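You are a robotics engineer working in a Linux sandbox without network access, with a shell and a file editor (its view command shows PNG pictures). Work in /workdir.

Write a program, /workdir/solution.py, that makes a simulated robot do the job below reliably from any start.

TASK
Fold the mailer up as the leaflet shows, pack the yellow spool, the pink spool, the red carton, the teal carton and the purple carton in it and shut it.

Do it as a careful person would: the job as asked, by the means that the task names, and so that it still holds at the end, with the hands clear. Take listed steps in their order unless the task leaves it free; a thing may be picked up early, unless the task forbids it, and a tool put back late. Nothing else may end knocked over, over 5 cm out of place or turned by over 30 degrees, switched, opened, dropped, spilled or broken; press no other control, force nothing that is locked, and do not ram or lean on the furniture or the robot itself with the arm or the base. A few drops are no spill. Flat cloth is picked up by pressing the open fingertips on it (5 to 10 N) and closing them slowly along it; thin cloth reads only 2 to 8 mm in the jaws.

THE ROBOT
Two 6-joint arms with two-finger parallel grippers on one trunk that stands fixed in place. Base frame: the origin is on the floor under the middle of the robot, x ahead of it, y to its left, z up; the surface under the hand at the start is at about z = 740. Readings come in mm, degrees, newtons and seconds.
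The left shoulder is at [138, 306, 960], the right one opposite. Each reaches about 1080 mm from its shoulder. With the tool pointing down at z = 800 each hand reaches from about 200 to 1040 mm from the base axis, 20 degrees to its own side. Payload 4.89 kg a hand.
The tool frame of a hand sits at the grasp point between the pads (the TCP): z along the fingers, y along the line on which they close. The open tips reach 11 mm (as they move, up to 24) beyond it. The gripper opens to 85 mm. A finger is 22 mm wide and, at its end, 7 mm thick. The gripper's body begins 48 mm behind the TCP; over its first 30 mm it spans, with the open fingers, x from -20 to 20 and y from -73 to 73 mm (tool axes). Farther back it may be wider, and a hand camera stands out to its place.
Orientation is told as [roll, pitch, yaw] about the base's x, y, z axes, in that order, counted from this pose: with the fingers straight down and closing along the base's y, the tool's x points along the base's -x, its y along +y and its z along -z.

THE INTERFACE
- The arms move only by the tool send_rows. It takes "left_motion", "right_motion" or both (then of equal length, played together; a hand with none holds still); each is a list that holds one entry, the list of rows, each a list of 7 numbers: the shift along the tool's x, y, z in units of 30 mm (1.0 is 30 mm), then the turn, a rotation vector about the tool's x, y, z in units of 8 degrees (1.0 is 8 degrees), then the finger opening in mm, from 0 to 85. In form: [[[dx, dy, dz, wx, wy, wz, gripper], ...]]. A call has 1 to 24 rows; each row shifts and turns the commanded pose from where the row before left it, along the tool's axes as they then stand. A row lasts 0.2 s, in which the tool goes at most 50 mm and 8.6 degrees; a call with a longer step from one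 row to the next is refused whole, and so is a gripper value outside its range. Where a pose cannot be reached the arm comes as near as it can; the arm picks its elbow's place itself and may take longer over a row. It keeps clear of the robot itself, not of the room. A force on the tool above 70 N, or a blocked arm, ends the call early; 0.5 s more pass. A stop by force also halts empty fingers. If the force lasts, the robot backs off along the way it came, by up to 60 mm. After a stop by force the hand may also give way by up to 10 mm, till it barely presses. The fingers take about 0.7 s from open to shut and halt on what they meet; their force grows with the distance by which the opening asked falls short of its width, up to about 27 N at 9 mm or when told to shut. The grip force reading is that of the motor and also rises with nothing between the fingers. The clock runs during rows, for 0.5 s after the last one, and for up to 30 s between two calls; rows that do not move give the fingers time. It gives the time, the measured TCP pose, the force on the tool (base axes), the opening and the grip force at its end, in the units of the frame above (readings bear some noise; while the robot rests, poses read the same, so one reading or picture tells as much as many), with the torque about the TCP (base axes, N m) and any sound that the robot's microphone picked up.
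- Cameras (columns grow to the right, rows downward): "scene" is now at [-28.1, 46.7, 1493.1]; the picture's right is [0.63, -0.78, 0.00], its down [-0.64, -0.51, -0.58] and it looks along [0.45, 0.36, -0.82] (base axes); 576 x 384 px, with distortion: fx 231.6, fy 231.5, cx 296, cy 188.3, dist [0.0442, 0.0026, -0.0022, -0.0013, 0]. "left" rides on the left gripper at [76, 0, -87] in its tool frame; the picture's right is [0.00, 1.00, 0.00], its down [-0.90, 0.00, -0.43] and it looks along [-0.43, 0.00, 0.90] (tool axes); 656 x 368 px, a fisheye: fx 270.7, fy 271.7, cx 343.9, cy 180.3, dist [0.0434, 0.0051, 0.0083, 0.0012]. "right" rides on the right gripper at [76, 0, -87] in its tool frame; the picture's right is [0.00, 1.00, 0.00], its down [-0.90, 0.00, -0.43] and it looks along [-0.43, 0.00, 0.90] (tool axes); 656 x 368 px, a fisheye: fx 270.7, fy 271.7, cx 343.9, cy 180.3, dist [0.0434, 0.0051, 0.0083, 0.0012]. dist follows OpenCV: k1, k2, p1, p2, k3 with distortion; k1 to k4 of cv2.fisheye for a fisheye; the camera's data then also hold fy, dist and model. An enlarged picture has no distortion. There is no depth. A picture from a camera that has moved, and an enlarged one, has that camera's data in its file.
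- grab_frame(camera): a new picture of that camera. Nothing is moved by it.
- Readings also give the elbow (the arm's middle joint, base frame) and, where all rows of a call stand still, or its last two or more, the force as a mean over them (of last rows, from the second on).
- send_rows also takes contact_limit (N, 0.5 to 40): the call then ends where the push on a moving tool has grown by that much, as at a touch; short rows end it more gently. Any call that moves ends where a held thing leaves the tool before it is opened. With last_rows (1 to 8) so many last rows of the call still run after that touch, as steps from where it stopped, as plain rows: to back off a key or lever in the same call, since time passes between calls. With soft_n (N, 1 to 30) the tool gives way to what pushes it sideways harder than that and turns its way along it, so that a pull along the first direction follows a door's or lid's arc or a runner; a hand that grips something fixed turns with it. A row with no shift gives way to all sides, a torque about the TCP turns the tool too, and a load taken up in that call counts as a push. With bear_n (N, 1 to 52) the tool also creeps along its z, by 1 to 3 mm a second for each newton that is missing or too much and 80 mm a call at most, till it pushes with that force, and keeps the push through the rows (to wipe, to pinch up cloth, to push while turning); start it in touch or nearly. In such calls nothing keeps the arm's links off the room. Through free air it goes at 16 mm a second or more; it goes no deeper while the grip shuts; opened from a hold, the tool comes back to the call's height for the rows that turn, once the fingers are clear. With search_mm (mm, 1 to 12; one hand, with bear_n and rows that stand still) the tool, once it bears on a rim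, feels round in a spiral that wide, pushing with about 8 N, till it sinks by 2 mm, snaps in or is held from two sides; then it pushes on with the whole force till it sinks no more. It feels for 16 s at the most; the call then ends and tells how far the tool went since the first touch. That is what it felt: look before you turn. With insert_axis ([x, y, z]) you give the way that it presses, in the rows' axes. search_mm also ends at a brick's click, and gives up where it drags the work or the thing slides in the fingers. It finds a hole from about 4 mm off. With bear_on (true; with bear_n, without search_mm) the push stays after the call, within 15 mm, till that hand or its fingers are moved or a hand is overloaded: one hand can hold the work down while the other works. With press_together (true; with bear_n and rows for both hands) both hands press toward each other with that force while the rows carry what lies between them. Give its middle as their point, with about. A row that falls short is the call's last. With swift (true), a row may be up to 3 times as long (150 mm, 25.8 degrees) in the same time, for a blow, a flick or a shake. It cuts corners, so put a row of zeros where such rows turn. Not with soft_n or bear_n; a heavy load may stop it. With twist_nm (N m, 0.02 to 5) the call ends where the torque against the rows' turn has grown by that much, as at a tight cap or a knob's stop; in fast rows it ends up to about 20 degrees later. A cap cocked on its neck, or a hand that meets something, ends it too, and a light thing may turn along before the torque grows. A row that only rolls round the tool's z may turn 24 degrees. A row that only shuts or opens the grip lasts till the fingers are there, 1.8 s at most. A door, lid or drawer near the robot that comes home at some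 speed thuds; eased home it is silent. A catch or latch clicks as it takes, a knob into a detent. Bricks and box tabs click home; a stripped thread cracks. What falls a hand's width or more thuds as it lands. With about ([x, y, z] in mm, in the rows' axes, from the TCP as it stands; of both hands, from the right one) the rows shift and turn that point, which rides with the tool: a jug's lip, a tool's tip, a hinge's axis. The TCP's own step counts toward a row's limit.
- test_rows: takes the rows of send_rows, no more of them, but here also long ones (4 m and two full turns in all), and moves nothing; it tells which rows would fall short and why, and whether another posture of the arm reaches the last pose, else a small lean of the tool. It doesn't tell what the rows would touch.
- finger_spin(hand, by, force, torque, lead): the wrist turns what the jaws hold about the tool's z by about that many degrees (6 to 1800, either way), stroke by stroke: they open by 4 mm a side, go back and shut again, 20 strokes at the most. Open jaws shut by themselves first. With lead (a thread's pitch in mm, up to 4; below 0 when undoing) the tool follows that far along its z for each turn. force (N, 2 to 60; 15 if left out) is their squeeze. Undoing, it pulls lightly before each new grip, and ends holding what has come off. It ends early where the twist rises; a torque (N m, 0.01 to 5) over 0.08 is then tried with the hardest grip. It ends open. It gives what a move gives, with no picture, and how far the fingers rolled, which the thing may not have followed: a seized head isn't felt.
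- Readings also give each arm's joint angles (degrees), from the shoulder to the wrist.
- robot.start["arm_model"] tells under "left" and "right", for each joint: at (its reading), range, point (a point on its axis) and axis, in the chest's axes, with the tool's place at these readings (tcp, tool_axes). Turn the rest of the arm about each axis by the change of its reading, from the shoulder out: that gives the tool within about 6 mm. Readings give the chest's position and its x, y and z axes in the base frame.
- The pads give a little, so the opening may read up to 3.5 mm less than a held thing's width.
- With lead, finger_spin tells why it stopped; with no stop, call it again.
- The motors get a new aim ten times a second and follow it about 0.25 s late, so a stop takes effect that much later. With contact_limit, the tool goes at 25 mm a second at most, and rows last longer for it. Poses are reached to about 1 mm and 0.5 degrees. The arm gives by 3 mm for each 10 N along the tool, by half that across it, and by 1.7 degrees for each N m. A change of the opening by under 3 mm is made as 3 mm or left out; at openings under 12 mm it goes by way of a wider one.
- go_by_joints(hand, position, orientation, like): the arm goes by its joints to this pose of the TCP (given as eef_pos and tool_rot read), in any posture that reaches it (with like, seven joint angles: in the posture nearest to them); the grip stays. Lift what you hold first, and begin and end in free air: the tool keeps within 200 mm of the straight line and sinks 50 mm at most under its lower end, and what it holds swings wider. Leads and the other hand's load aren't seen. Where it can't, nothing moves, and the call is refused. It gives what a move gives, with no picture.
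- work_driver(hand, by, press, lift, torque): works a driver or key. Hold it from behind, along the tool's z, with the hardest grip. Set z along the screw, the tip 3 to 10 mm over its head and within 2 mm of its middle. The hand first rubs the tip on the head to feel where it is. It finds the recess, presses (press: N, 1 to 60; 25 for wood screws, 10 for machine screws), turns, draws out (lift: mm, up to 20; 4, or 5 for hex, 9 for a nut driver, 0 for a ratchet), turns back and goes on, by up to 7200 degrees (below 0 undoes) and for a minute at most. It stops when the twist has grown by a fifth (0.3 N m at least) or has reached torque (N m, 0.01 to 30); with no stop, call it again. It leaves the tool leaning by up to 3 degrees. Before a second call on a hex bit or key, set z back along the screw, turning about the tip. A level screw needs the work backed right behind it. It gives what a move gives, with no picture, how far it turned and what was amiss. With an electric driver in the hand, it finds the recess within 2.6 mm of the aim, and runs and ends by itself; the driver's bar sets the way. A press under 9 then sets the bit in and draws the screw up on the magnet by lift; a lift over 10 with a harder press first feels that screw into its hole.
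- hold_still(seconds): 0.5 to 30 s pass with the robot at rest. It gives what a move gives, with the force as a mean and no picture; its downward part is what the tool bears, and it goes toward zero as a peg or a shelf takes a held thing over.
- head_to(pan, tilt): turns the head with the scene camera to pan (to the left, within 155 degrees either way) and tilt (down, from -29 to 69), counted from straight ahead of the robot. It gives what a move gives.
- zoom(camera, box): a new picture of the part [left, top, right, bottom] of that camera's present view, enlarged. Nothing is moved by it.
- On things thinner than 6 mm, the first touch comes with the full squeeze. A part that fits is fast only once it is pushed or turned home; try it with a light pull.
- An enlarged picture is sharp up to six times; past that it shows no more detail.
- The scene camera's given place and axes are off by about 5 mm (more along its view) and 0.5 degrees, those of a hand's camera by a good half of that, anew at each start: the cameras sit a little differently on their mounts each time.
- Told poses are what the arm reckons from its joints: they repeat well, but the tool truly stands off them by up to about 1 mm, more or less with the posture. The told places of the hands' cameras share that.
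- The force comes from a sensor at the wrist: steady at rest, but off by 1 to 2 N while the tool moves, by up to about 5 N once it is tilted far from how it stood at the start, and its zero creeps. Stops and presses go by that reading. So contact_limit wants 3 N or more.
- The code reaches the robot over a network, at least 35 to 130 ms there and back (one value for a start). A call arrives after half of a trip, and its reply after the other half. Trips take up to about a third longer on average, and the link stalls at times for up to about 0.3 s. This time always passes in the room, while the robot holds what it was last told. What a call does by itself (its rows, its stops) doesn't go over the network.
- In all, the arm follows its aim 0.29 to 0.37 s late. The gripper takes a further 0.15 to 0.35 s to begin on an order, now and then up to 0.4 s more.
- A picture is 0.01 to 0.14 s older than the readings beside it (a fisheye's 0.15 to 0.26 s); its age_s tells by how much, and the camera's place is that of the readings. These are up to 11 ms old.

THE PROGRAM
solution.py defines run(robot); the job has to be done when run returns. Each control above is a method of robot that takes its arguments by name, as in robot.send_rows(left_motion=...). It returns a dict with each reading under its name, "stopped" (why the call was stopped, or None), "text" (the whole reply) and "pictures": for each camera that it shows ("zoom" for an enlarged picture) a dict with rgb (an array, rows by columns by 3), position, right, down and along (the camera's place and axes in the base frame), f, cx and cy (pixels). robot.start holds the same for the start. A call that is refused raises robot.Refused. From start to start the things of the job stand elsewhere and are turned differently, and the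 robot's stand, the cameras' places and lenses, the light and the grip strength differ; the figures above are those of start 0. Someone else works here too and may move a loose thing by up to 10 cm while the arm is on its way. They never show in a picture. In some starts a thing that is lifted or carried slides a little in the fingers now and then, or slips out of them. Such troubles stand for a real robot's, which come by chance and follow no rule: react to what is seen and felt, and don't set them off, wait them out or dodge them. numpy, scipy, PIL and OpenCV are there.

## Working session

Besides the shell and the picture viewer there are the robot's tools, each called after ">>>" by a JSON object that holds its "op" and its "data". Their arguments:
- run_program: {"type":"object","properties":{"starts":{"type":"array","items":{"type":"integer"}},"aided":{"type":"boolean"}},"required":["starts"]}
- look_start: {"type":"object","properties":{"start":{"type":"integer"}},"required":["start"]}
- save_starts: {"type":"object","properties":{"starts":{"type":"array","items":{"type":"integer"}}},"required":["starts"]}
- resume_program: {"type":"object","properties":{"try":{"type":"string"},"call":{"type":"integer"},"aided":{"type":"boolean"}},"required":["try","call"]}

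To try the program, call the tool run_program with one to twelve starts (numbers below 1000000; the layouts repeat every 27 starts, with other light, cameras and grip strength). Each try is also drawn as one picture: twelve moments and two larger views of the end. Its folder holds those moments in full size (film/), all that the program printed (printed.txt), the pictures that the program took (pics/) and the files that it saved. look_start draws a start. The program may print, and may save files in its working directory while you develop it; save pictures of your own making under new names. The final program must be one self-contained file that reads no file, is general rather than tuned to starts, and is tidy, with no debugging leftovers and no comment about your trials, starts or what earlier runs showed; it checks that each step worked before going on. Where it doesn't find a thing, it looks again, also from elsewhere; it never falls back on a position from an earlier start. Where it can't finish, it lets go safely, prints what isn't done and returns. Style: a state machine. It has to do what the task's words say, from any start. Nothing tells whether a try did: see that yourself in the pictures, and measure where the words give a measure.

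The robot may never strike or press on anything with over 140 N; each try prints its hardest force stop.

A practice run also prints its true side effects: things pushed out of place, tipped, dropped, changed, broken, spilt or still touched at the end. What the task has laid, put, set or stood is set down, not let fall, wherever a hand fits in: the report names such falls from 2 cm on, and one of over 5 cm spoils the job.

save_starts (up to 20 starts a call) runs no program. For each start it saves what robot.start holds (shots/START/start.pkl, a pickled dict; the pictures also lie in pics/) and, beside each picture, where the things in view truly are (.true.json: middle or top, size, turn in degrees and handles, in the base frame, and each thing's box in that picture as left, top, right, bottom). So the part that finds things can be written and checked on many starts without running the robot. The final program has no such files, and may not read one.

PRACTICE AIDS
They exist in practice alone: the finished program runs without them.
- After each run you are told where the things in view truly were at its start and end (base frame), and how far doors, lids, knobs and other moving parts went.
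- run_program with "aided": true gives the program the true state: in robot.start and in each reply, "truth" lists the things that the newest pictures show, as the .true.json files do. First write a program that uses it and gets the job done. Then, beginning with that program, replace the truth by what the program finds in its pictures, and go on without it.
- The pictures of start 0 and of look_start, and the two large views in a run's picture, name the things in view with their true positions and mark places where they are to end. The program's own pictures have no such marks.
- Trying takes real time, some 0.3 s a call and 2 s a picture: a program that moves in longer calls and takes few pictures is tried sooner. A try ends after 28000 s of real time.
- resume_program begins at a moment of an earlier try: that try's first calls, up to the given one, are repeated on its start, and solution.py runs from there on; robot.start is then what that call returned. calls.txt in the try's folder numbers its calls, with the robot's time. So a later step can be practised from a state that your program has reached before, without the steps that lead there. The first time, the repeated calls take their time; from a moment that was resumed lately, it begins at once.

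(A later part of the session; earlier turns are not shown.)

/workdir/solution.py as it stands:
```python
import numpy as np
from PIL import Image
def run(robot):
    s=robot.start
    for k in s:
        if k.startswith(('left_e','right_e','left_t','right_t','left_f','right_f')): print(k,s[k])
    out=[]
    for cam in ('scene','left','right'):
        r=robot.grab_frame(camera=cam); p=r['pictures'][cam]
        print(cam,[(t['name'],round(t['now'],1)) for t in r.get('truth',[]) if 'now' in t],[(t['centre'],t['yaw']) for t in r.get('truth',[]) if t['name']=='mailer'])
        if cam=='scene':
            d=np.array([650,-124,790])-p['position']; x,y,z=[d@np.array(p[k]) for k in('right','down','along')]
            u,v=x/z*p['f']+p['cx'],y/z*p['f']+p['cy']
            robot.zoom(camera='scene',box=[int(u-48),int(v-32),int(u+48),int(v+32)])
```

>>> {"op": "resume_program", "data": {"try": "072_start2345", "call": 535, "aided": true}}

```text
start 2345: the program ran to its end; ended at 905 s after 4 calls; force stops 0; side effects: order box back is still touched; order box lid is still touched; order box flap is still touched; picture: runs/073_start2345/film.png
truly, at the start (base frame, mm): mailer middle [776.0, 58.0, 741.0], turned -159.0 degrees; yellow spool middle [983.0, 252.0, 748.0], turned -49.0 degrees; mailer inside top [776.0, 57.0, 743.0], turned -159.0 degrees; pink spool middle [834.0, 255.0, 748.0], turned 116.0 degrees; red carton middle [553.0, -198.0, 748.0], turned -24.0 degrees; teal carton middle [533.0, -53.0, 748.0], turned 162.0 degrees; purple carton middle [627.0, -153.0, 748.0], turned -162.0 degrees; mailer right lid wing middle [735.0, -159.0, 741.0], turned to 0.0 degrees (shut 90.0, open 0.0); mailer lid flap middle [872.0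, -196.0, 741.0], turned to 0.0 degrees (shut 90.0, open 0.0); mailer right front ear middle [624.0, 105.0, 741.0], turned to -0.0 degrees (shut 90.0, open 0.0); mailer inner wall middle [723.0, 199.0, 741.0], turned to -0.0 degrees (shut 90.0, open 0.0); mailer right back ear middle [692.0, -75.0, 741.0], turned to 0.0 degrees (shut 90.0, open 0.0); mailer lid middle [842.0, -116.0, 741.0], turned to -0.0 degrees (shut 90.0, open 0.0); mailer wall top middle [732.0, 174.0, 741.0], turned to -0.0 degrees (shut 90.0, open 0.0); mailer front wall middle [742.0, 148.0, 741.0], turned to -0.0 degrees (shut 90.0, open 0.0); mailer back wall middle [810.0, -31.0, 741.0], turned to -0.0 degrees (shut 90.0, open 0.0)
truly, at the end (base frame, mm): mailer middle [651.0, -123.0, 741.0], turned -48.0 degrees; yellow spool middle [611.0, -77.0, 751.0], turned -96.0 degrees; mailer lid flap middle [609.0, -162.0, 809.0], turned to 91.5 degrees (shut 90.0, open 0.0); mailer wall top middle [600.0, -169.0, 790.0], turned to 85.4 degrees (shut 90.0, open 0.0); mailer lid middle [659.0, -115.0, 809.0], turned to 77.4 degrees (shut 90.0, open 0.0); mailer back wall middle [705.0, -74.0, 766.0], turned to 85.9 degrees (shut 90.0, open 0.0); mailer front wall middle [598.0, -171.0, 766.0], turned to 89.4 degrees (shut 90.0, open 0.0); mailer inner wall middle [603.0, -166.0, 766.0], turned to 93.7 degrees (shut 90.0, open 0.0); mailer right back ear middle [752.0, -132.0, 766.0], turned to 90.1 degrees (shut 90.0, open 0.0); mailer right lid wing middle [718.0, -192.0, 792.0], turned to 92.2 degrees (shut 90.0, open 0.0); mailer left front ear middle [552.0, -115.0, 766.0], turned to 89.6 degrees (shut 90.0, open 0.0); mailer right side middle [719.0, -198.0, 766.0], turned to 89.7 degrees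 (shut 90.0, open 0.0); mailer left back ear middle [651.0, -22.0, 766.0], turned to 90.2 degrees (shut 90.0, open 0.0); mailer left lid wing middle [589.0, -50.0, 792.0], turned to 92.1 degrees (shut 90.0, open 0.0); mailer left side middle [583.0, -48.0, 766.0], turned to 89.8 degrees (shut 90.0, open 0.0)
truly, parts that move: mailer right lid wing turns from 90 (shut) to 0 (open) degrees: 0 at the start, 0 to 158.9 on the way, 92.2 at the end; mailer lid flap turns from 90 (shut) to 0 (open) degrees: 0 at the start, 0 to 91.5 on the way, 91.5 at the end; mailer right front ear turns from 90 (shut) to 0 (open) degrees: -0 at the start, -51.7 to 143.8 on the way, 89.6 at the end; mailer inner wall turns from 90 (shut) to 0 (open) degrees: -0 at the start, -0 to 108.9 on the way, 93.7 at the end; mailer right back ear turns from 90 (shut) to 0 (open) degrees: 0 at the start, -51.6 to 163.2 on the way, 90.1 at the end; mailer lid turns from 90 (shut) to 0 (open) degrees: -0 at the start, -0 to 77.5 on the way, 77.4 at the end; mailer wall top turns from 90 (shut) to 0 (open) degrees: -0 at the start, -0 to 97.3 on the way, 85.4 at the end; mailer front wall turns from 90 (shut) to 0 (open) degrees: -0 at the start, -0.1 to 90.7 on the way, 89.4 at the end
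left_eef_pos [704.2, -102.8, 811.0]
left_tool_rot [-23.7, -0.3, -47.8]
left_ft_force [5.0, 7.1, 6.0]
left_elbow [394.9, 267.0, 1172.8]
right_eef_pos [607.2, -189.0, 818.5]
right_tool_rot [-30.0, 0.0, 132.3]
right_ft_force [-3.4, -4.3, 5.4]
right_elbow [253.9, -406.9, 1337.9]
scene [('mailer lid flap', 91.5), ('mailer wall top', 85.4), ('mailer lid', 77.4), ('mailer back wall', 85.9), ('mailer front wall', 89.4), ('mailer inner wall', 93.7), ('mailer right back ear', 90.1), ('mailer right front ear', 89.6), ('mailer right lid wing', 92.2)] [([651.0, -123.0, 741.0], -48.0)]
left [('mailer lid flap', 91.5), ('mailer wall top', 85.4), ('mailer lid', 77.4), ('mailer back wall', 85.9), ('mailer front wall', 89.4), ('mailer inner wall', 93.7), ('mailer right back ear', 90.1), ('mailer right front ear', 89.6), ('mailer right lid wing', 92.2)] [([651.0, -123.0, 741.0], -48.0)]
right [('mailer lid flap', 91.5), ('mailer wall top', 85.4), ('mailer lid', 77.4), ('mailer back wall', 85.9), ('mailer front wall', 89.4), ('mailer inner wall', 93.7), ('mailer right back ear', 90.1), ('mailer right lid wing', 92.2), ('mailer left front ear', 89.6), ('mailer right side', 89.7), ('mailer left back ear', 90.2), ('mailer left lid wing', 92.1), ('mailer left side', 89.8)] [([651.0, -123.0, 741.0], -48.0)]
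```

```bash
cd /workdir && dev/build dev/log.py >/dev/null; ls runs/073_start2345/pics | tail -12; python3 dev/mont.py /tmp/m.png 2 420 $(ls runs/073_start2345/pics/*.png | tail -3); sed -n '/^def both_halves/,/^def panel_frames/p' src/a_base.py | head -60
```

```text
585_scene.json
585_scene.png
586_zoom.json
586_zoom.png
587_left.json
587_left.png
588_right.json
588_right.png
def both_halves(half):
    return half + [(-x, y) for x, y in reversed(half)]


def make_panels():
    """Each panel's parent, a point on its crease, its direction away from the crease and its flat outline."""
    panels = {
        "base": (None, (0, 0), (0, 1), both_halves([(101.5, -71.5), (101.5, 71.5)])),
        "front wall": ("base", (0, -71.5), (0, -1), both_halves([(103, -120), (103, -71.5)])),
        "wall top": ("front wall", (0, -119.5), (0, -1), both_halves([(100, -126.5), (100, -119.5)])),
        "inner wall": ("wall top", (0, -126.5), (0, -1), both_halves(
            [(39, -172.3), (41, -175.3), (71, -175.3), (73, -172.3), (96, -172.3), (99, -126.5)])),
        "back wall": ("base", (0, 71.5), (0, 1), both_halves([(103, 71.5), (103, 120)])),
        "lid": ("back wall", (0, 119.5), (0, 1), both_halves([(98, 119.5), (98, 252.6)])),
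        "flap": ("lid", (0, 252.6), (0, 1), both_halves([(93, 252.6), (81, 293)])),
    }
    for side, s in SIGN.items():
        def placed(outline):
            return [(s * x, y) for x, y in outline][::s]
        panels[f"{side} side"] = ("base", (s * 101.5, 0), (s, 0), placed(
            [(101.5, -68.2), (149.7, -68.2), (149.7, 68.2), (101.5, 68.2)]))
        panels[f"{side} front ear"] = (f"{side} side", (0, -68.2), (0, -1), placed(
            [(104, -128.3), (137.8, -128.3), (147.8, -108), (147.8, -68.2), (104, -68.2)]))
        panels[f"{side} back ear"] = (f"{side} side", (0, 68.2), (0, 1), placed(
            [(104, 68.2), (147.8, 68.2), (147.8, 103.5), (138, 123.5), (104, 123.5)]))
        panels[f"{side} wing"] = ("lid", (s * 96.8, 0), (s, 0), placed(
            [(96.8, 124.8), (106, 128.7), (117, 137.3), (126, 148), (137.4, 171), (137.4, 231.3), (96.8, 246.3)]))
    return panels


PANELS = make_panels()


def panel_frames(angles):
```

View /tmp/m.png

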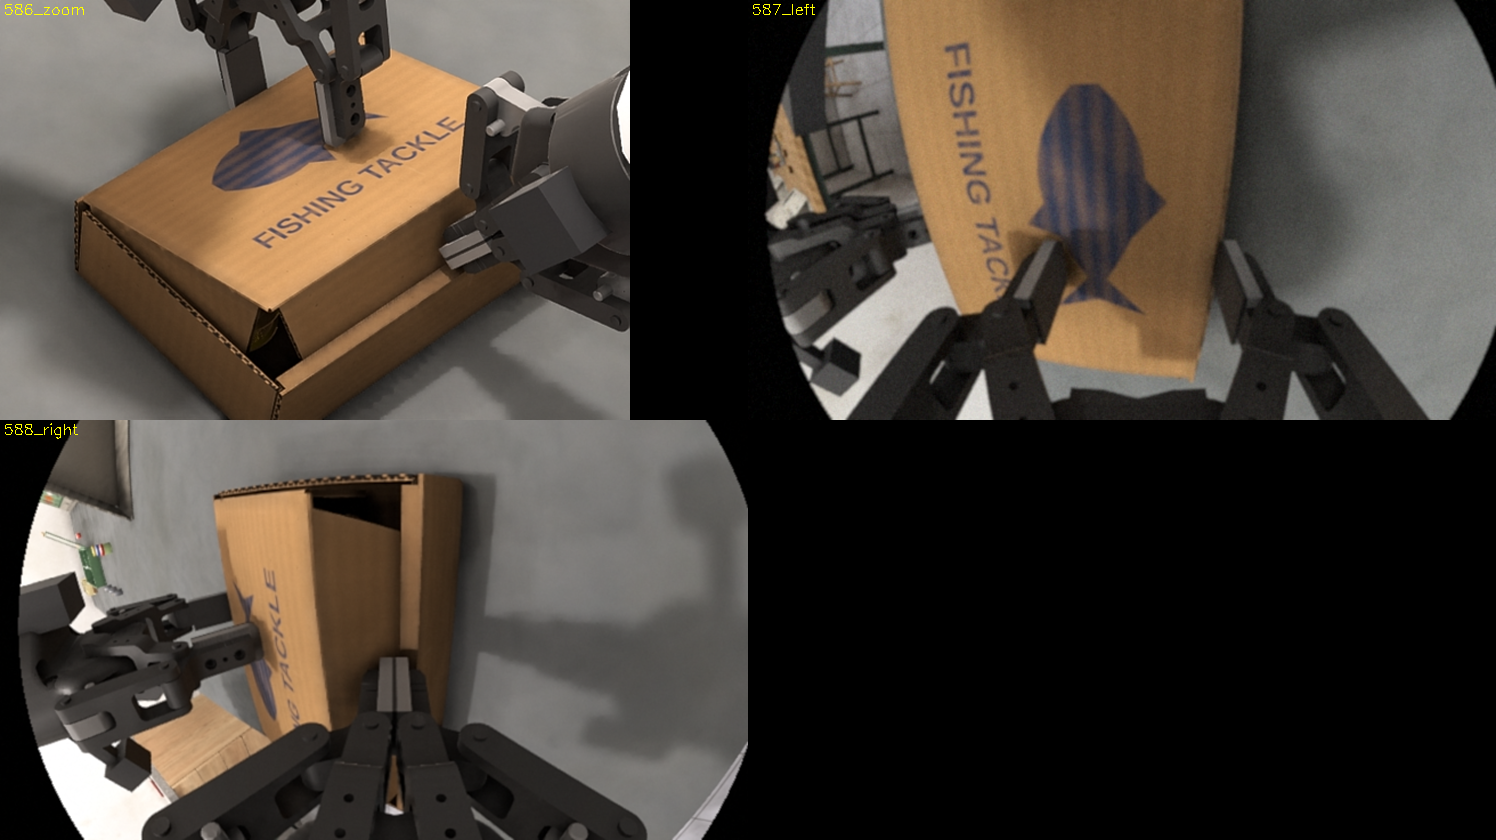

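```bash
cd /workdir && ls src dev && wc -l src/*.py && diff -r src /tmp/src_072 && echo same
```

```text
dev:
S.py
S_old.py
build
cache
cam.py
cat
drop.py
drop2.py
e1.py
e10.py
e11.py
e12.py
e13.py
e14.py
e15.py
e16.py
e17.py
e18.py
e19.py
e2.py
e20.py
e21.py
e22.py
e23.py
e24.py
e25.py
e26.py
e27.py
e28.py
e3.py
e4.py
e5.py
e6.py
e7.py
e8.py
e9.py
ed.py
ends
fallen.py
fl
front.py
kin.py
lay.py
lg
lib0.py
lib1.py
lid.py
lint.py
log.py
m.png
m1.png
m2.png
mk
mock.py
mont.py
o1
o2
o3
o4
ov.py
ov_left_0.png
ov_left_1.png
ov_left_2.png
ov_right_0.png
ov_right_1.png
ov_right_2.png
ov_scene_0.png
ov_scene_1.png
ov_scene_2.png
p1.py
pack.py
pic
pr
prim.py
prim2.py
r_.py
res
shove.py
sm
t1.py
t10.py
t11.py
t12.py
t13.py
t2.py
t20.py
t21.py
t22.py
t23.py
t24.py
t3.py
t4.py
t5.py
t6.py
t7.py
t8.py
t9.py
top.py
util.py
x1.py

src:
a_base.py
b_arm.py
c_view.py
d_fit.py
e_find.py
f_plan.py
g_rig.py
h_fold.py
i_job.py
   183 src/a_base.py
    80 src/b_arm.py
    91 src/c_view.py
   123 src/d_fit.py
   257 src/e_find.py
   191 src/f_plan.py
   299 src/g_rig.py
   263 src/h_fold.py
   743 src/i_job.py
  2230 total
same
```

```bash
cd /workdir && cat src/h_fold.py
```

```text
# ---------------------------------------------------------------- working the card with the fingers

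PAD = 6.5
BACK_PROFILE = [0, 7, 10, 38, 45, 90], [PAD, PAD, 12, 12, 30, 60]  # the shut fingers' half width over their tip
EDGE_PROFILE = [0, 38, 42, 62, 66, 104, 108], [11, 11, 13, 13, 20, 20, 54]


def outer_face(*panels):
    """The outer face of panels (length, crease angle) in a row, as (out, up) from the first crease, 1 mm apart."""
    start, angle, points = vec(0, THICK / 2), 0, []
    for length, crease in panels:
        angle += crease
        along = heading(angle)[:2]
        points.append(start + heading(angle - 90)[:2] * THICK / 2
                      + np.linspace(0, length, int(length) + 1)[:, None] * along)
        start = start + length * along
    return np.concatenate(points)


def beside(face, height, profile=BACK_PROFILE):
    """How far out upright fingers with their tip at a height stand when they touch a face."""
    face = face[face[:, 1] >= min(height, face[:, 1].max()) - 0.5]
    return (face[:, 0] + np.interp(face[:, 1] - height, *profile)).max()


def hold(hand, point, axes, force, against=0):
    """Presses the shut fingers on the flat card, with a force that leans a little against the work."""
    touch = vec(*point, THICK - min(axes[2] @ (x, y, 0) for x in (-9, 9) for y in (-6, 6)))
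    push = (against * 0.15 - Z) * force
    hand.go((touch + Z * 5, axes))
    hand.go(touch, touch + 0.17 * push + 0.15 * axes[:, 2] * (axes[:, 2] @ push), step=2, pause=1, insist=1)
    if hand.force()[2] < 0.25 * force:
        raise Failed("the hand does not bear on the card")


def hold_corner(hand):
    """Presses on the top of the front wall, at its left end."""
    hand.go((vec(-93.5, -69, 62), HOLD_CORNER))
    hand.go(vec(-93, -68.5, 48.5), step=5, pause=2)
    if hand.force()[2] < 3:
        raise Failed("the hand does not bear on the front wall")


def lift_edge(hand, crease, out, length, axes, force, top):
    """Catches a flat panel's edge with the fingertip and lifts it along its arc."""
    def at(radius, angle=0):
        return crease + out * (PAD + radius * cos(angle)) + Z * (radius * sin(angle) - 2)

    for _ in range(3):
        hand.go((at(length + 8) + Z * 40, axes), at(length + 5) + Z * 12,
                *(at(length + 4) + Z * rise for rise in (6, 4, 3, 2, 1, 0)), step=30, pause=1, insist=1)
        radius = length - force / 3.5
        while radius > length - 12:
            hand.go(at(radius), step=2, pause=1, insist=3)
            push = hand.force() @ out
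            if push > 0.85 * force:
                break
            radius -= np.clip((force - push) / 2.7, 0.8, 2.5)
        if radius > length - 12:
            hand.go(*(at(radius, angle) for angle in np.linspace(0, top, 9)[1:]), pause=3, insist=1)
            if np.linalg.norm(hand.force()) > 0.4 * force:
                hand.go(at(radius, top + 4), at(radius, top + 8), pause=2, insist=1)
                hand.go(hand.aim() + out * 12)
                return
        hand.go(hand.tip() + Z * 25)
        force += 1.5


def fold_panel(hand, crease, out, length, axes, top, seconds):
    """Gets the fingers behind a raised panel and folds it over to an angle for a while."""
    def at(angle):
        if angle < 90:
            height = max(1, length * sin(angle) - 16)
        else:
            height = max(6, (length - 13) * sin(angle) + 1.5 - 1.5 * cos(angle))
        return crease + out * (beside(outer_face((length, angle)), height) - 0.7) + Z * height

    behind = crease + out * (length + 15)
    hand.go((behind + Z * min(hand.aim()[2], 30), axes), behind + Z * 12, step=25)
    hand.go(behind + Z, *(at(angle) for angle in np.linspace(14, top, (top - 14) // 8)), step=12, pause=1, insist=1)
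    hand.rig.wait(seconds)
    hand.go(*(at(top - back) + Z * 8 for back in (20, 40, 60)), step=15)
    hand.rise(HOVER)


def fold_ear(hand, end, start, top):
    """Sweeps the ear at one end (-1 front, 1 back) of the standing right side inward."""
    def at(angle):
        along, normal = vec(-sin(angle), end * cos(angle), 0), vec(cos(angle), end * sin(angle), 0)
        return vec(SIDE_X, end * EAR_Y, 13) + along * 40 + normal * (1.5 + 11 * abs(normal[1]) + 12 * abs(normal[0]))

    hand.go((at(start) + Z * 55, UPRIGHT), at(start))
    hand.go(*(at(angle) for angle in np.linspace(start + 15, top, 13)), step=25, pause=1)
    hand.rig.wait(3)
    hand.go(*(at(top - back) for back in (20, 40, 60, 78)), at(top - 78) + Z * 52, at(top - 78) + (50, 0, 60), step=22)


def stand_side(hand):
    """Pushes the right side upright again after its ears have been folded."""
    def at(angle):
        return vec(SIDE_X + beside(outer_face((SIDE_LEN, angle)), 32), 0, 32)

    hand.go((at(60) + Z * 35, UPRIGHT), at(60), at(76))
    hand.go(at(97), step=4, pause=2, contact_limit=5)
    hand.go(at(70), at(70) + Z * 50)


def roll_front(hand):
    """Gets under the curled inner wall, stands the front wall up and rolls it over. The hand stays on the roll."""
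    crease, out = vec(25, -WALL_Y, 0), -Y

    def behind(wall, curl):
        face = outer_face((WALL_LEN, wall), (TOP_LEN, curl * 0.4), (INNER_LEN, curl * 0.6))
        height = max(0.5, face[-17, 1] if wall + curl > 90 else face[-1, 1] - 18)
        return crease + out * beside(face, height) + Z * height

    def over(curl):
        reach, height = outer_face((WALL_LEN, 88), (TOP_LEN, curl * 0.5), (INNER_LEN, curl * 0.5))[-18]
        return crease + out * reach + Z * (height + PAD * abs(sin(88 + curl) / cos(88 + curl)) + 1.5)

    start = crease + out * (WALL_LEN + TOP_LEN + INNER_LEN + 13)
    hand.go(start + Z * 25, start + Z * 4, start + Z * 0.5, step=15, pause=1, insist=1)
    hand.go(*(behind(*angles) for angles in ((0, 20), (0, 35), (0, 48), (10, 52), (20, 52), (30, 50))),
            *((behind(wall, 48), tool(0, (wall - 30) / 4, 0)) for wall in (40, 50, 60, 70, 80, 88)),
            step=15, pause=1, insist=2)
    hand.go(*(over(curl) for curl in (60, 75, 90, 100, 110)), step=8, pause=1)
    if hand.force()[2] < 3:
        raise Failed("the inner wall is not under the finger")


def stand_front(hand):
    """Pushes a front wall that is already rolled upright again. The hand stays on its top."""
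    def behind(wall, height):
        face = outer_face((WALL_LEN, wall), (TOP_LEN, 30))
        return vec(25, -WALL_Y - beside(face, height), height)

    hand.go((vec(25, -140, 18), SIDEWAYS))
    hand.go(*(behind(wall, 0.45 * wall) for wall in range(40, 91, 10)), (vec(25, -78, 44), tool(0, 14, 0)),
            step=10, pause=1)
    hand.go(vec(25, -77, 51), vec(25, -73, 53), vec(25, -69, 52), step=3, pause=1, insist=1)
    if np.linalg.norm(hand.force()) < 2:
        raise Failed("the front wall is not under the finger")


def pinch_front(hand, other):
    """Straddles the rolled front wall and squeezes the inner wall against the ears. The hand keeps its grip."""
    def closed():
        for _ in range(2):
            if hand.rig.width(hand.name) > 11:
                hand.rig.wait(1.5)
        return hand.rig.width(hand.name) <= 11

    hand.go(vec(5, 25, 30), (vec(-50, 30, 100), tool(150, 25, 140)), (vec(-65, -30, 100), STRADDLE, 40),
            vec(-60, -61, 75), pause=2)
    hand.go(vec(-60, -61, 42), step=6, pause=1, insist=2)
    hand.go((vec(-60, -59, 28), None, 32), (vec(-60, -61, 18), None, 26), step=4, pause=1, insist=2)
    other.go(other.aim() + Z * 25, vec(25, -66, 70), insist=2)
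    hand.go(vec(-60, -62, 11), (vec(-60, -67, 11), None, 14), step=5, pause=2, insist=2)
    hand.go((vec(-60, -68, 11), None, 3), pause=4, insist=2)
    if not closed():
        other.go((vec(25, -64, 70), None, 36), pause=2, insist=2)
        other.go(vec(25, -64, 11), (vec(25, -67, 11), None, 20), step=12, pause=1, insist=2)
        other.go((vec(25, -68, 11), None, 3), pause=5, insist=2)
        closed()
        other.grip(36)
        other.go(vec(25, -66, 70), (None, None, 0), pause=4, insist=2)


def press_tabs(hand, pincher):
    """Presses on the wall's top, beside the pinching hand, till the tabs click into their slots."""
    rig, pinch = hand.rig, pincher.tip()
    ridge = vec(25, pinch[1] + 0.5, 0)
    hand.go(ridge + Z * 59)
    for height in range(51, 32, -3):
        rig.play({**hand.way(ridge + Z * height), **pincher.way(pinch - Z * 3)}, step=2, pause=2, insist=2)
        if hand.force()[2] > (22 if "click" in rig.heard else 45):
            break
    pincher.grip(13)
    if "click" not in rig.heard:
        hand.go(hand.tip() - Z * 3, step=4, insist=2)
        pincher.grip(3, pause=8)
        hand.go(hand.tip() - Z * 10, step=3, pause=3, insist=2)
    pincher.grip(40)
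    pincher.rise(HOVER + 10)
    hand.rise(HOVER)
    if "click" not in rig.heard:
        raise Failed("the tabs do not click home")


def swing_back_wall(hand):
    """Takes the lid by its flap and swings it up, under a light pull, so that the back wall's crease gives."""
    def at(angle):
        lean = 0.45 * angle
        return (vec(40, WALL_Y, 1.5) + vec(0, cos(angle), sin(angle)) * 182 + vec(0, -sin(lean), cos(lean)) * 8.5,
                tool(0, lean, -90))

    hand.go((vec(40, FLAP_Y, 10), SIDEWAYS), pause=1)
    hand.grip(0, pause=4)
    hand.go(*(at(angle) for angle in (5, 10, 15, 20, 30, 40, 50, 60, 70, 80, 88, 94)), step=25, pause=1)
    hand.rig.wait(3)
    hand.go(*(at(angle) for angle in (80, 70, 60, 50, 45)), step=25)
    hand.grip(50)
    tip, axes = at(45)
    hand.go(tip - axes[:, 2] * 50)


def drag_item(hand, top, goal):
    """Drags a thing in the box to a place, under a fingertip that bears lightly on its top."""
    hand.go(top + Z * 22, pause=1)
    hand.go(top - Z * 8, step=3, contact_limit=4)
    hand.go(vec(*goal, hand.aim()[2]), step=3, pause=2, bear_n=5)
    hand.rig.aim[hand.name] = hand.rig.measured(hand.name, 0)
    hand.rise(HOVER)


def swing_lid(holder, pusher):
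    """One hand holds the box while the other pushes the lid over from behind and lets it stand ajar."""
    def on_lid(wall, lid, along=55):
        face = outer_face((WALL_LEN, wall), (134, lid))[49:]
        height = face[along, 1] if wall + lid > 90 else face[-1, 1] - (134 - along)
        reach = beside(face[along:] if wall + lid > 90 else face, height, EDGE_PROFILE)
        return vec(-20, WALL_Y + reach, height)

    hold_corner(holder)
    pusher.go((vec(-20, 260, 55), BACKWARD))
    pusher.go(*(on_lid(*place) for place in (
        (28, 0, 98), (35, 0, 98), (45, 0, 96), (55, 0, 93), (65, 3, 88), (75, 6, 82), (83, 8, 76), (90, 8, 70),
        (90, 18, 65), (90, 28, 62), (90, 36, 58), (90, 43), (90, 50), (90, 57), (90, 64))), step=15, pause=1)
    pusher.go(vec(-20, 60, 100), vec(-20, 110, 115), step=20)


def tuck_flap(tucker, pusher, deeper):
    """One hand sits astride the lid's crease and lowers the lid; the other tucks the flap in behind the front wall."""
    def astride(lid, off=0):
        axes, opening = tool(0, 100.5 - lid, 90), 62
        back_fingertip = vec(-20, WALL_Y + 2, 39)
        middle = back_fingertip - axes[:, 1] * np.sign(axes[1, 1]) * opening / 2
        return middle + axes[:, 2] * (TIP[2] - tip_depth(opening) - off), axes, opening

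    def on_flap(lid, slope, down):
        return (vec(-20, WALL_Y - LID_LEN * sin(lid), 49.5 + LID_LEN * cos(lid)) - vec(0, cos(slope), sin(slope)) * down
                + vec(0, -sin(slope), cos(slope)) * 1.5 - TUCK[:, 1] * np.sign(TUCK[1, 1]) * PAD)

    pusher.go((vec(-20, 104, 113), tool(45, 21, 90), 62), astride(58, 75), astride(58, 30), pause=1)
    pusher.go(astride(58), astride(62), step=8, pause=1, insist=2)
    tip = tucker.tip()
    tucker.go(tip + (-1, 0, 3), tip + (-10, -5, 8), step=8)
    tucker.go(vec(-110, -125, 80), step=20)
    pusher.go(astride(69.5), insist=1)
    tucker.go((vec(-60, -120, 105), TUCK), vec(-20, -104, 113), on_flap(60, 15, 33), step=25)
    tucker.go(*(on_flap(*place) for place in ((64, 26, 32), (66, 36, 32), (68, 47, 31), (68, 60, 30), (68, 72, 28.5),
                                              (68, 85, 27))), step=6, pause=1)
    for way, lid in ((on_flap(72, 88, 27), 73), (on_flap(75, 90, 25), 77), (on_flap(75, 90, 25) - Y * 12, 82)):
        tucker.rig.play({**tucker.way(way + Y * deeper), **pusher.way(astride(lid))}, step=4, pause=2, insist=1)
    tucker.go(vec(-30, -130, 90))
    if pusher.force()[2] < 14:
        pusher.go(astride(86), astride(89.5), step=4, pause=2, insist=1)
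    caught = pusher.force()[2] > 14
    pusher.go(astride(80, 20), astride(70, 75), insist=1)
    if caught:
        raise Failed("the flap or a wing catches on a wall")
```

```bash
cd /workdir && cat dev/build && dev/build && python3 dev/lint.py; wc solution.py; grep -n "print(" solution.py; grep -n "open(\|imwrite\|truth\|\.save" solution.py
```

```text
#!/bin/bash
# build [files...]: solution.py = sources (+ dev files)
cd /workdir; dev/cat; cat dev/S.py "$@" > solution.py; python3 -m py_compile solution.py; python3 -m pyflakes dev/S.py 2>/dev/null; wc -l solution.py; date +%T
2230 solution.py
06:46:02
long lines 0
  2230  13320 109137 solution.py
695:def footprint(name, pose):
854:    return [name for name, pose in items.items() if item_room(route, footprint(name, pose)).min() < 8]
1553:                print(f"Trouble trying to {state.value}: {trouble}.")
1558:                    print("Not done: " + ", ".join(left.value for left in self.remaining()) + ".")
1753:        self.rig.room.learn(views, outlines(self.pose, self.angles) + [footprint(*item) for item in self.items.items()])
```

```bash
cd /workdir && sed -n 1,400p src/i_job.py
```

```text
# ---------------------------------------------------------------- the job

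SLOTS = {  # in the order of packing: the place in the box, the way the jaws close and the width between them
    "purple carton": ((0, 46), 90, 32),
    "red carton": ((0, 7), 0, 52),
    "teal carton": ((0, -33.5), 0, 52),
    "yellow spool": ((-59, 1), 90, 50),
    "pink spool": ((59, 1), 90, 50),
}
OVER_CORNER = vec(-94, -70, HOVER + 10), HOLD_CORNER
SIDE_OF = {1: "right", -1: "left"}
LOCKED = {"front wall": 90, "wall top": 92, "inner wall": 87, "left side": 90, "right side": 90,
          "left front ear": 90, "right front ear": 90}
ROLLED = [{"front wall": wall, "wall top": top, "inner wall": inner}
          for wall, top, inner in ((0, 5, 12), (0, 15, 32), (25, 15, 30), (50, 25, 65), (50, 45, 70))]
SHUT = {"back wall": 89, "lid": 90, "flap": 88, "left back ear": 90, "right back ear": 90}
AJAR = [{"back wall": wall, "lid": lid, "flap": flap}
        for wall, lid, flap in ((88, 82, 88), (87, 75, 90), (82, 66, 55), (78, 56, 50), (72, 47, 50), (65, 38, 50),
                                (52, 25, 50), (45, 12, 50))]


def moved(pose, before):
    return np.linalg.norm((pose - before) * (1, 1, 3))


def grip_widths(name):
    return [size for size in set(ITEMS[name][:2]) if size < 60]


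class State(enum.Enum):
    SURVEY = "find the mailer and the things"
    ARRANGE = "make room to work"
    SIDES = "fold up the sides"
    EARS = "fold in the ears"
    FRONT = "roll over the front wall and lock its tabs"
    WINGS = "crease the wings"
    FLAP = "crease the flap"
    BACK = "fold up the back wall"
    PACK = "pack the things"
    SHUT = "shut the lid"
    DONE = "done"


class Job:
    """The state machine. Each state's method does one piece of work, checks it and returns the next state."""

    def __init__(self, robot):
        self.rig = Rig(robot)
        self.pose, self.angles, self.items, self.packed = None, {}, {}, {}
        self.places, self.calibrated_at, self.margin = None, None, 0
        self.outcomes, self.missed = [], []
        self.strays, self.stuck, self.tries = set(), set(), collections.Counter()
        self.handlers = {State.SURVEY: self.survey, State.ARRANGE: self.arrange, State.SIDES: self.fold_side,
                         State.EARS: self.fold_ears, State.FRONT: self.fold_front, State.WINGS: self.crease_wing,
                         State.FLAP: self.crease_flap, State.BACK: self.fold_back, State.PACK: self.pack_item,
                         State.SHUT: self.shut_lid}

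    def run(self, state=State.SURVEY):
        failures = collections.Counter()
        while state is not State.DONE:
            try:
                state = self.handlers[state]()
            except (Failed, ValueError) as trouble:
                print(f"Trouble trying to {state.value}: {trouble}.")
                failures[state, len(self.packed)] += 1
                self.margin += 10 * (isinstance(trouble, OutOfReach) and state not in (State.ARRANGE, State.PACK))
                self.let_go()
                if max(failures.values()) > 5:
                    print("Not done: " + ", ".join(left.value for left in self.remaining()) + ".")
                    break
                state = State.SURVEY if self.places is None else State.ARRANGE
        self.withdraw()

    # ---- what is known

    def unfolded(self, part, least):
        """The mirrors that bring a panel which is not yet folded to the right hand."""
        return [mirror for mirror, side in SIDE_OF.items() if self.angles.get(f"{side} {part}", 0) < least]

    def remaining(self):
        angle = self.angles.get
        pending = {State.SIDES: self.unfolded("side", 75),
                   State.EARS: self.unfolded("front ear", 70) + self.unfolded("back ear", 70),
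                   State.FRONT: angle("front wall", 0) < 80,
                   State.WINGS: self.unfolded("wing", 80), State.FLAP: angle("flap", 0) < 35,
                   State.BACK: angle("back wall", 0) < 25, State.PACK: len(self.packed) < len(SLOTS),
                   State.SHUT: angle("lid", 0) < 85}
        return [state for state, waiting in pending.items() if waiting]

    def next_state(self):
        return State.ARRANGE if self.strays else (self.remaining() + [State.DONE])[0]

    def parts_left(self):
        users = {"sides": {State.SIDES, State.EARS, State.WINGS}, "front": {State.FRONT},
                 "flap": {State.FLAP}, "back": {State.BACK}, "lid": {State.SHUT}}
        return [part for part, states in users.items() if states & set(self.remaining())]

    def is_box(self):
        return State.BACK not in self.remaining()

    def loose_items(self):
        return {name: pose for name, pose in self.items.items() if name not in self.packed}

    def on_mailer(self, pose):
        """A thing's pose in the mailer's frame."""
        return vec(*Frame(self.pose).local((*pose[:2], 0))[:2], wrap(2 * (pose[2] - self.pose[2])) / 2)

    def in_box(self, name):
        x, y, _ = self.on_mailer(self.items[name])
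        return abs(x) < 90 and -62 < y < 72

    def in_slot(self, name, pose, extra=0):
        leeway = (vec(7, 5, 6) + 2 * self.tries[name] if "carton" in name else vec(7, 18, 90)) + extra
        return self.is_box() and (abs(self.on_mailer(pose) - (*SLOTS[name][0], 0)) < leeway).all()

    def things(self, without=None):
        """Points on the mailer and on the things that lie about."""
        points = [Frame(self.pose).point(card_points(self.angles))]
        for name, pose in self.items.items():
            if name != without:
                points += [(*pose[:2], BENCH_Z + ITEM_HEIGHT) + item_outline(name, pose[2]) * size for size in (1, 0.5)]
        return cKDTree(np.concatenate(points))

    # ---- getting about

    def travel(self, **goals):
        self.rig.travel(goals, self.things())

    def park(self, *hands):
        away = {hand: self.rig.parked[hand] for hand in hands
                if np.linalg.norm(self.rig.aim[hand].tip - self.rig.parked[hand].tip) > 10}
        if away:
            self.travel(**away)

    def let_go(self):
        """Puts back a thing that is held, opens the fingers and takes both hands up and off the work."""
        if self.rig.held:
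            self.put_back()
        for hand in HANDS:
            width = self.rig.width(hand)
            aim = self.rig.aim[hand] = self.rig.measured(hand, min(width + 22, 85) if width > 1 else 0)
            rise = max(BENCH_Z + HOVER + 20 - aim.tip[2], 10)
            with contextlib.suppress(Failed):
                self.rig.play({hand: [aim] * 6 + [raised(aim, rise)]}, step=20, insist=2)

    def withdraw(self):
        if self.rig.parked:
            with contextlib.suppress(Failed):
                self.park(*HANDS)

    def hands(self, mirror):
        frame = Frame(self.pose, mirror)
        return Hand(self.rig, frame.left, frame), Hand(self.rig, frame.right, frame)

    def approach(self, mirror, left, right):
        """Brings both hands to stops over the mailer, makes sure where it lies and returns them."""
        for _ in range(3):
            before = self.pose
            stops = zip(self.hands(mirror), (left, right))
            self.travel(**{hand.name: hand.way((*stop, 0)[:3])[hand.name][0] for hand, stop in stops})
            self.locate()
            if moved(self.pose, before) < 12:
                return self.hands(mirror)
            if work_ease(self.rig.room, self.pose[None], self.parts_left())[0] < 2:
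                break
        raise Failed("the mailer has been moved")

    def take_hold(self, mirror, spot, axes, force, against, ready):
        """The left hand holds the card down at a spot while the right one gets ready. Returns both."""
        holder, _ = self.approach(mirror, (vec(*spot, HOVER), axes), ready)
        hold(holder, spot, axes, force, against)
        before = self.pose
        self.locate()
        if moved(self.pose, before) > 8:
            raise Failed("the mailer has been moved")
        return self.hands(mirror)

    # ---- looking

    def mailer_views(self):
        middle = Frame(self.pose).point(MIDDLE)
        near = [hand for hand in HANDS if np.linalg.norm(self.rig.aim[hand].tip - middle) < 400]
        return [self.rig.zoom(np.vstack(outlines(self.pose, self.angles)))] + [self.rig.look(hand) for hand in near]

    def locate(self, shapes=None):
        """Finds the mailer's pose anew, taking it to have one of these shapes. Returns the pictures."""
        shapes = shapes or [self.angles] + [{**self.angles, **ajar} for ajar in AJAR if self.tries["lid"]]
        known = self.pose
        for attempt, least in enumerate((0.55, 0.55, 0.45)):
            if attempt > 1 and not self.rig.held:
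                self.park(*HANDS)
            if attempt:
                scene, yaws = self.rig.look("scene"), known[2] + np.arange(-45, 46, 5)
                guess, share = max((search_mailer(scene, angles, known, yaws) for angles in shapes), key=second)
                self.pose = guess if share > 0.35 else known
            views = self.mailer_views()
            for angles in by_likeness(views, self.pose, shapes):
                pose, _, share = fit_mailer(views, self.pose, angles, loose=list(angles),
                                            reaches=(12, 6) if self.calibrated_at is None else (10, 4, 2))
                if share > least:
                    self.pose, self.angles = pose, angles
                    for name, (x, y, turn) in self.packed.items():
                        self.items[name] = vec(*Frame(pose).point((x, y, 0))[:2], pose[2] + turn)
                    return views
        self.pose = known
        raise Failed("the mailer is not to be seen")

    def expect(self, *outcomes):
        """Names the ways in which the creases may stand after the next piece of work, the wanted one first."""
        self.outcomes = [{**self.angles, **outcome} for outcome in outcomes]

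    def reconsider(self):
        """Finds the mailer's pose, and which of the expected shapes it has."""
        views = self.locate(self.outcomes)
        if self.outcomes:
            if len(views) == 1:
                views += self.look_over(Frame(self.pose).origin)
            self.angles, self.outcomes = by_likeness(views, self.pose, self.outcomes)[0], []

    def confirm(self):
        """Checks in pictures that the creases stand as wanted."""
        wanted = self.outcomes[0]
        self.reconsider()
        if self.angles is not wanted:
            raise Failed("the card has sprung back")

    def calibrate(self):
        """Learns how the cameras sit on their mounts from pictures of the flat blank. Returns the pictures."""
        for _ in range(3):
            self.park(*HANDS)
            self.locate()
            before, views = self.pose, []
            for hand in HANDS:
                for pose in self.rig.viewpoints(hand, Frame(self.pose).point(MIDDLE), 2, self.things()):
                    self.travel(**{hand: pose})
                    views.append(self.rig.look(hand))
                self.park(hand)
            views += self.locate()[:1]
            if np.linalg.norm(self.pose - before) < 4:
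                self.pose, _, share = fit_mailer(views, self.pose, {}, cameras=CAMERAS, reaches=(20, 10, 4, 2))
                if share > 0.6:
                    self.calibrated_at = self.pose
                    return views
        raise Failed("the pictures of the blank do not agree")

    def spot_item(self, name, views, least=0.54):
        """The pose of a thing in the picture that shows it best, or None."""
        distance = np.linalg.norm(MAP - Frame(self.pose).point(MIDDLE), axis=-1)
        allowed = (self.rig.room.inset(MAP) > -10) & (distance < 640)
        pose, score = max((find_item(view, name, allowed) for view in views), key=second)
        return pose if score > least else None

    def look_over(self, target, count=1, slanting=False):
        """Pictures of a place from the nearer hand."""
        hand, views = min(HANDS, key=lambda hand: np.linalg.norm(shoulder(hand) - target)), []
        for viewpoint in self.rig.viewpoints(hand, target, count, self.things(), slanting):
            self.park(OTHER[hand])
            self.travel(**{hand: viewpoint})
            views.append(self.rig.look(hand))
        self.learn(views)
        return views

    def learn(self, views):
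        self.rig.room.learn(views, outlines(self.pose, self.angles) + [footprint(*item) for item in self.items.items()])

    def search_item(self, name, least=0.54):
        """Looks for a thing again, first from where the hands are, then from over the bench."""
        pose = self.spot_item(name, [self.rig.look(camera) for camera in CAMERAS], least)
        room = self.rig.room
        middle = room.bench.local(Frame(self.pose).point(MIDDLE))
        targets = [room.bench.point((middle[0] + x, y, 0))
                   for x, y in ((0, 250), (-300, 180), (280, 180), (-300, 400), (280, 400))]
        if name in self.items:
            targets.insert(0, vec(*self.items[name][:2], BENCH_Z))
        for target in targets:
            if pose is None:
                pose = self.spot_item(name, self.look_over(target) + [self.rig.look("scene")], least)
        if pose is None:
            raise Failed(f"the {name} is not to be seen")
        self.items[name] = pose

    # ---- handling the things

    def grip_option(self, hand, middle, axes, width, things):
        """A grip round a point: its ease, the hand, the pose with open jaws and the width between them."""
        lean = np.linalg.norm(lean_and_camera(axes)[0])
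        tip = middle + axes[:, 2] * (TIP[2] - tip_depth(width) + 6 - 0.1 * lean)
        grips = [Pose(tip, axes, min(width + spare, 85)) for spare in (22, 11)]
        squeeze, grip = max(((min(jaw_gap(grip, things), 0), grip) for grip in grips), key=first)
        tips = tip + np.outer((8, 45, HOVER), Z)
        ease, balls = self.rig.ease_alone(hand, tips, np.tile(axes, (3, 1, 1)), grip.opening)
        detour = abs(solve_arm(hand, tip, axes)[0][5]) / 60 + np.linalg.norm(tip - shoulder(hand)) / 200 + lean / 3
        ease = min(ease.min(), hand_gap(balls, things).min() + 10, 25) + 2 * squeeze - 3 * (grip is grips[1])
        return ease - detour + 5, hand, grip, width

    def best_grip(self, name, hands, widths, leans=(0,)):
        """The easiest way to grip a thing that lies flat."""
        pose, things = self.items[name], self.things(without=name)
        middle = vec(*pose[:2], BENCH_Z + THICK * self.in_box(name) + 8)
        return max((self.grip_option(hand, middle, tool(pose[2] + turn, lean, pose[2] + turn), width, things)
                    for hand, width, lean, turn in itertools.product(hands, widths, leans, range(0, 360, 15))
                    if "spool" in name or (turn + 90 * (width == ITEMS[name][0])) % 180 == 0), key=first)

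    def fallen_grip(self, name, middle, axes):
        """The best grip on a thing that stands or leans: merit, hand, pose, width, and the lean that lays it down."""
        things, options = self.things(without=name), []
        length, breadth, _ = ITEMS[name]
        upper_end = axes[:, 0] * np.sign(axes[2, 0]) * (length / 2 - 12)
        closings = [(axes[:, 0], length, 0), (axes[:, 1], breadth, 0), (axes[:, 1], breadth, upper_end)]
        if "spool" in name:
            closings = [(axes @ heading(angle), length, 0) for angle in range(0, 180, 20)]
        for (line, width, shift), hand, sign, lean in itertools.product(
                closings + [(axes[:, 2], ITEM_HEIGHT, 0)], HANDS, (1, -1), (0, -20, 20)):
            if abs(line[2]) < 0.55:
                down = spin(line, lean) @ (line * line[2] - Z) / math.sqrt(1 - line[2] ** 2)
                turn = np.stack([np.cross(sign * line, down), sign * line, down], 1)
                levelling = (azimuth(-(axes[:, 2] @ turn)[[2, 0]]) + 102) % 180 - 102
                final = 0 if width == ITEM_HEIGHT else np.clip(levelling, -50, 25)
                tilt_left = 100 if width == ITEM_HEIGHT else abs(levelling - final)
                ease, _, grip, _ = self.grip_option(hand, middle + shift + Z * 2, turn, width, things)
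                misses = sum(np.linalg.norm(grip.tip - old.tip) < 8 and abs(line @ old.axes[:, 1]) > 0.9
                             for old in self.missed)
                doubt = tilt_left / 8 + 15 * abs(line[2]) + 4 * (width > 70) + np.linalg.norm(shift) / 10 + 5 * misses
                options.append((min(ease, 8) - doubt, hand, grip, width, final))
        return max(options, key=first, default=[-math.inf] * 5)

    def pick(self, name, hands, widths, leans=(0,)):
        """Grips a thing that lies flat and lifts it a little. Returns the hand and its pose at the grip."""
        for _ in range(4):
            ease, hand, grip, width = self.best_grip(name, hands, widths, leans)
            if ease < -6:
                break
            self.park(OTHER[hand])
            self.travel(**{hand: raised(grip, HOVER)})
            grip = self.centred(name, hand, grip, 20)
            if grip:
                self.rig.play({hand: [raised(grip, 50), raised(grip, 24)]}, step=25, pause=2)
                grip = self.centred(name, hand, grip, 8)
            if grip and self.take(name, hand, grip, width, 24):
                return self.rig.held[1:]
        self.strays.add(name)
        raise Failed(f"the {name} cannot be gripped")

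    def take(self, name, hand, grip, width, height):
        """Lowers the open jaws round a thing, grips it and lifts it a little. Returns whether it is held."""
        self.rig.play({hand: [raised(grip, height)]})
        self.stuck.add(name)
        self.missed.append(grip)
        if self.rig.play({hand: [grip]}, step=5, contact_limit=8) and self.rig.aim[hand].tip[2] > grip.tip[2] + 4:
            return False
        self.rig.play({hand: [grip._replace(opening=width - 5)]}, pause=5)
        if not width - 4.2 < self.rig.width(hand) < width + (3.5 if self.tries[name] else 1.5):
            self.rig.play({hand: [grip]}, pause=4, insist=1)
            return False
        self.rig.held = name, hand, grip._replace(opening=width)
        self.stuck.remove(name)
        self.missed.clear()
        self.rig.play({hand: [Pose(grip.tip + Z * 12, grip.axes, width - 5)]}, step=12)
        return True

    def centred(self, name, hand, grip, tolerance):
        """The grip, corrected by a picture from the hand; None if the thing lies elsewhere."""
        known = self.items[name]
        pose, score = fit_item(self.rig.look(hand), name, known, THICK * self.in_box(name))
        if score < 0.4:
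            self.travel(**{hand: raised(grip, HOVER + 50)})
            self.search_item(name)
            return None
        shift, turn = vec(*(pose - known)[:2], 0), wrap(2 * (pose[2] - known[2])) / 2 * ("carton" in name)
        self.items[name] = pose
        if max(np.linalg.norm(shift), abs(turn)) < tolerance:
            return Pose(grip.tip + shift, spin(Z, turn) @ grip.axes, grip.opening)

    def holding(self):
        _, hand, grip = self.rig.held
        return self.rig.width(hand) > grip.opening - 4.2

    def carry(self, name, hand, place, height):
        """Brings the held thing to a height over a place, keeping it as low as the way allows."""
        goal = Pose(place.tip + Z * height, place.axes, self.rig.held[2].opening - 5)
        self.rig.travel({hand: goal}, self.things(without=name), loaded=True)
        if not self.holding():
            raise Failed(f"the {name} has slipped out")

    def set_down(self, name, hand, place, yaw, slack=12):
        """Lowers the held thing till it stands, opens and rises."""
        squeeze = self.rig.held[2].opening - 5
        self.rig.play({hand: [Pose(vec(*place.tip[:2], self.rig.aim[hand].tip[2]), place.axes, squeeze)]}, step=15)
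        self.rig.lower(hand, Pose(place.tip - Z * 0.5, place.axes, squeeze))
        if not self.holding():
            raise Failed(f"the {name} has slipped out")
        if self.rig.aim[hand].tip[2] > place.tip[2] + slack:
            raise Failed(f"something is in the way of the {name}")
        there = self.rig.aim[hand]._replace(opening=squeeze + 12)
        self.rig.play({hand: [there]}, pause=4, insist=1)
        self.rig.held, self.items[name] = None, vec(*(place.tip - place.axes[:, 2] * 4)[:2], yaw)
        self.rig.play({hand: [there._replace(tip=vec(*there.tip[:2], BENCH_Z + HOVER + 5))]}, step=25, pause=2)
```

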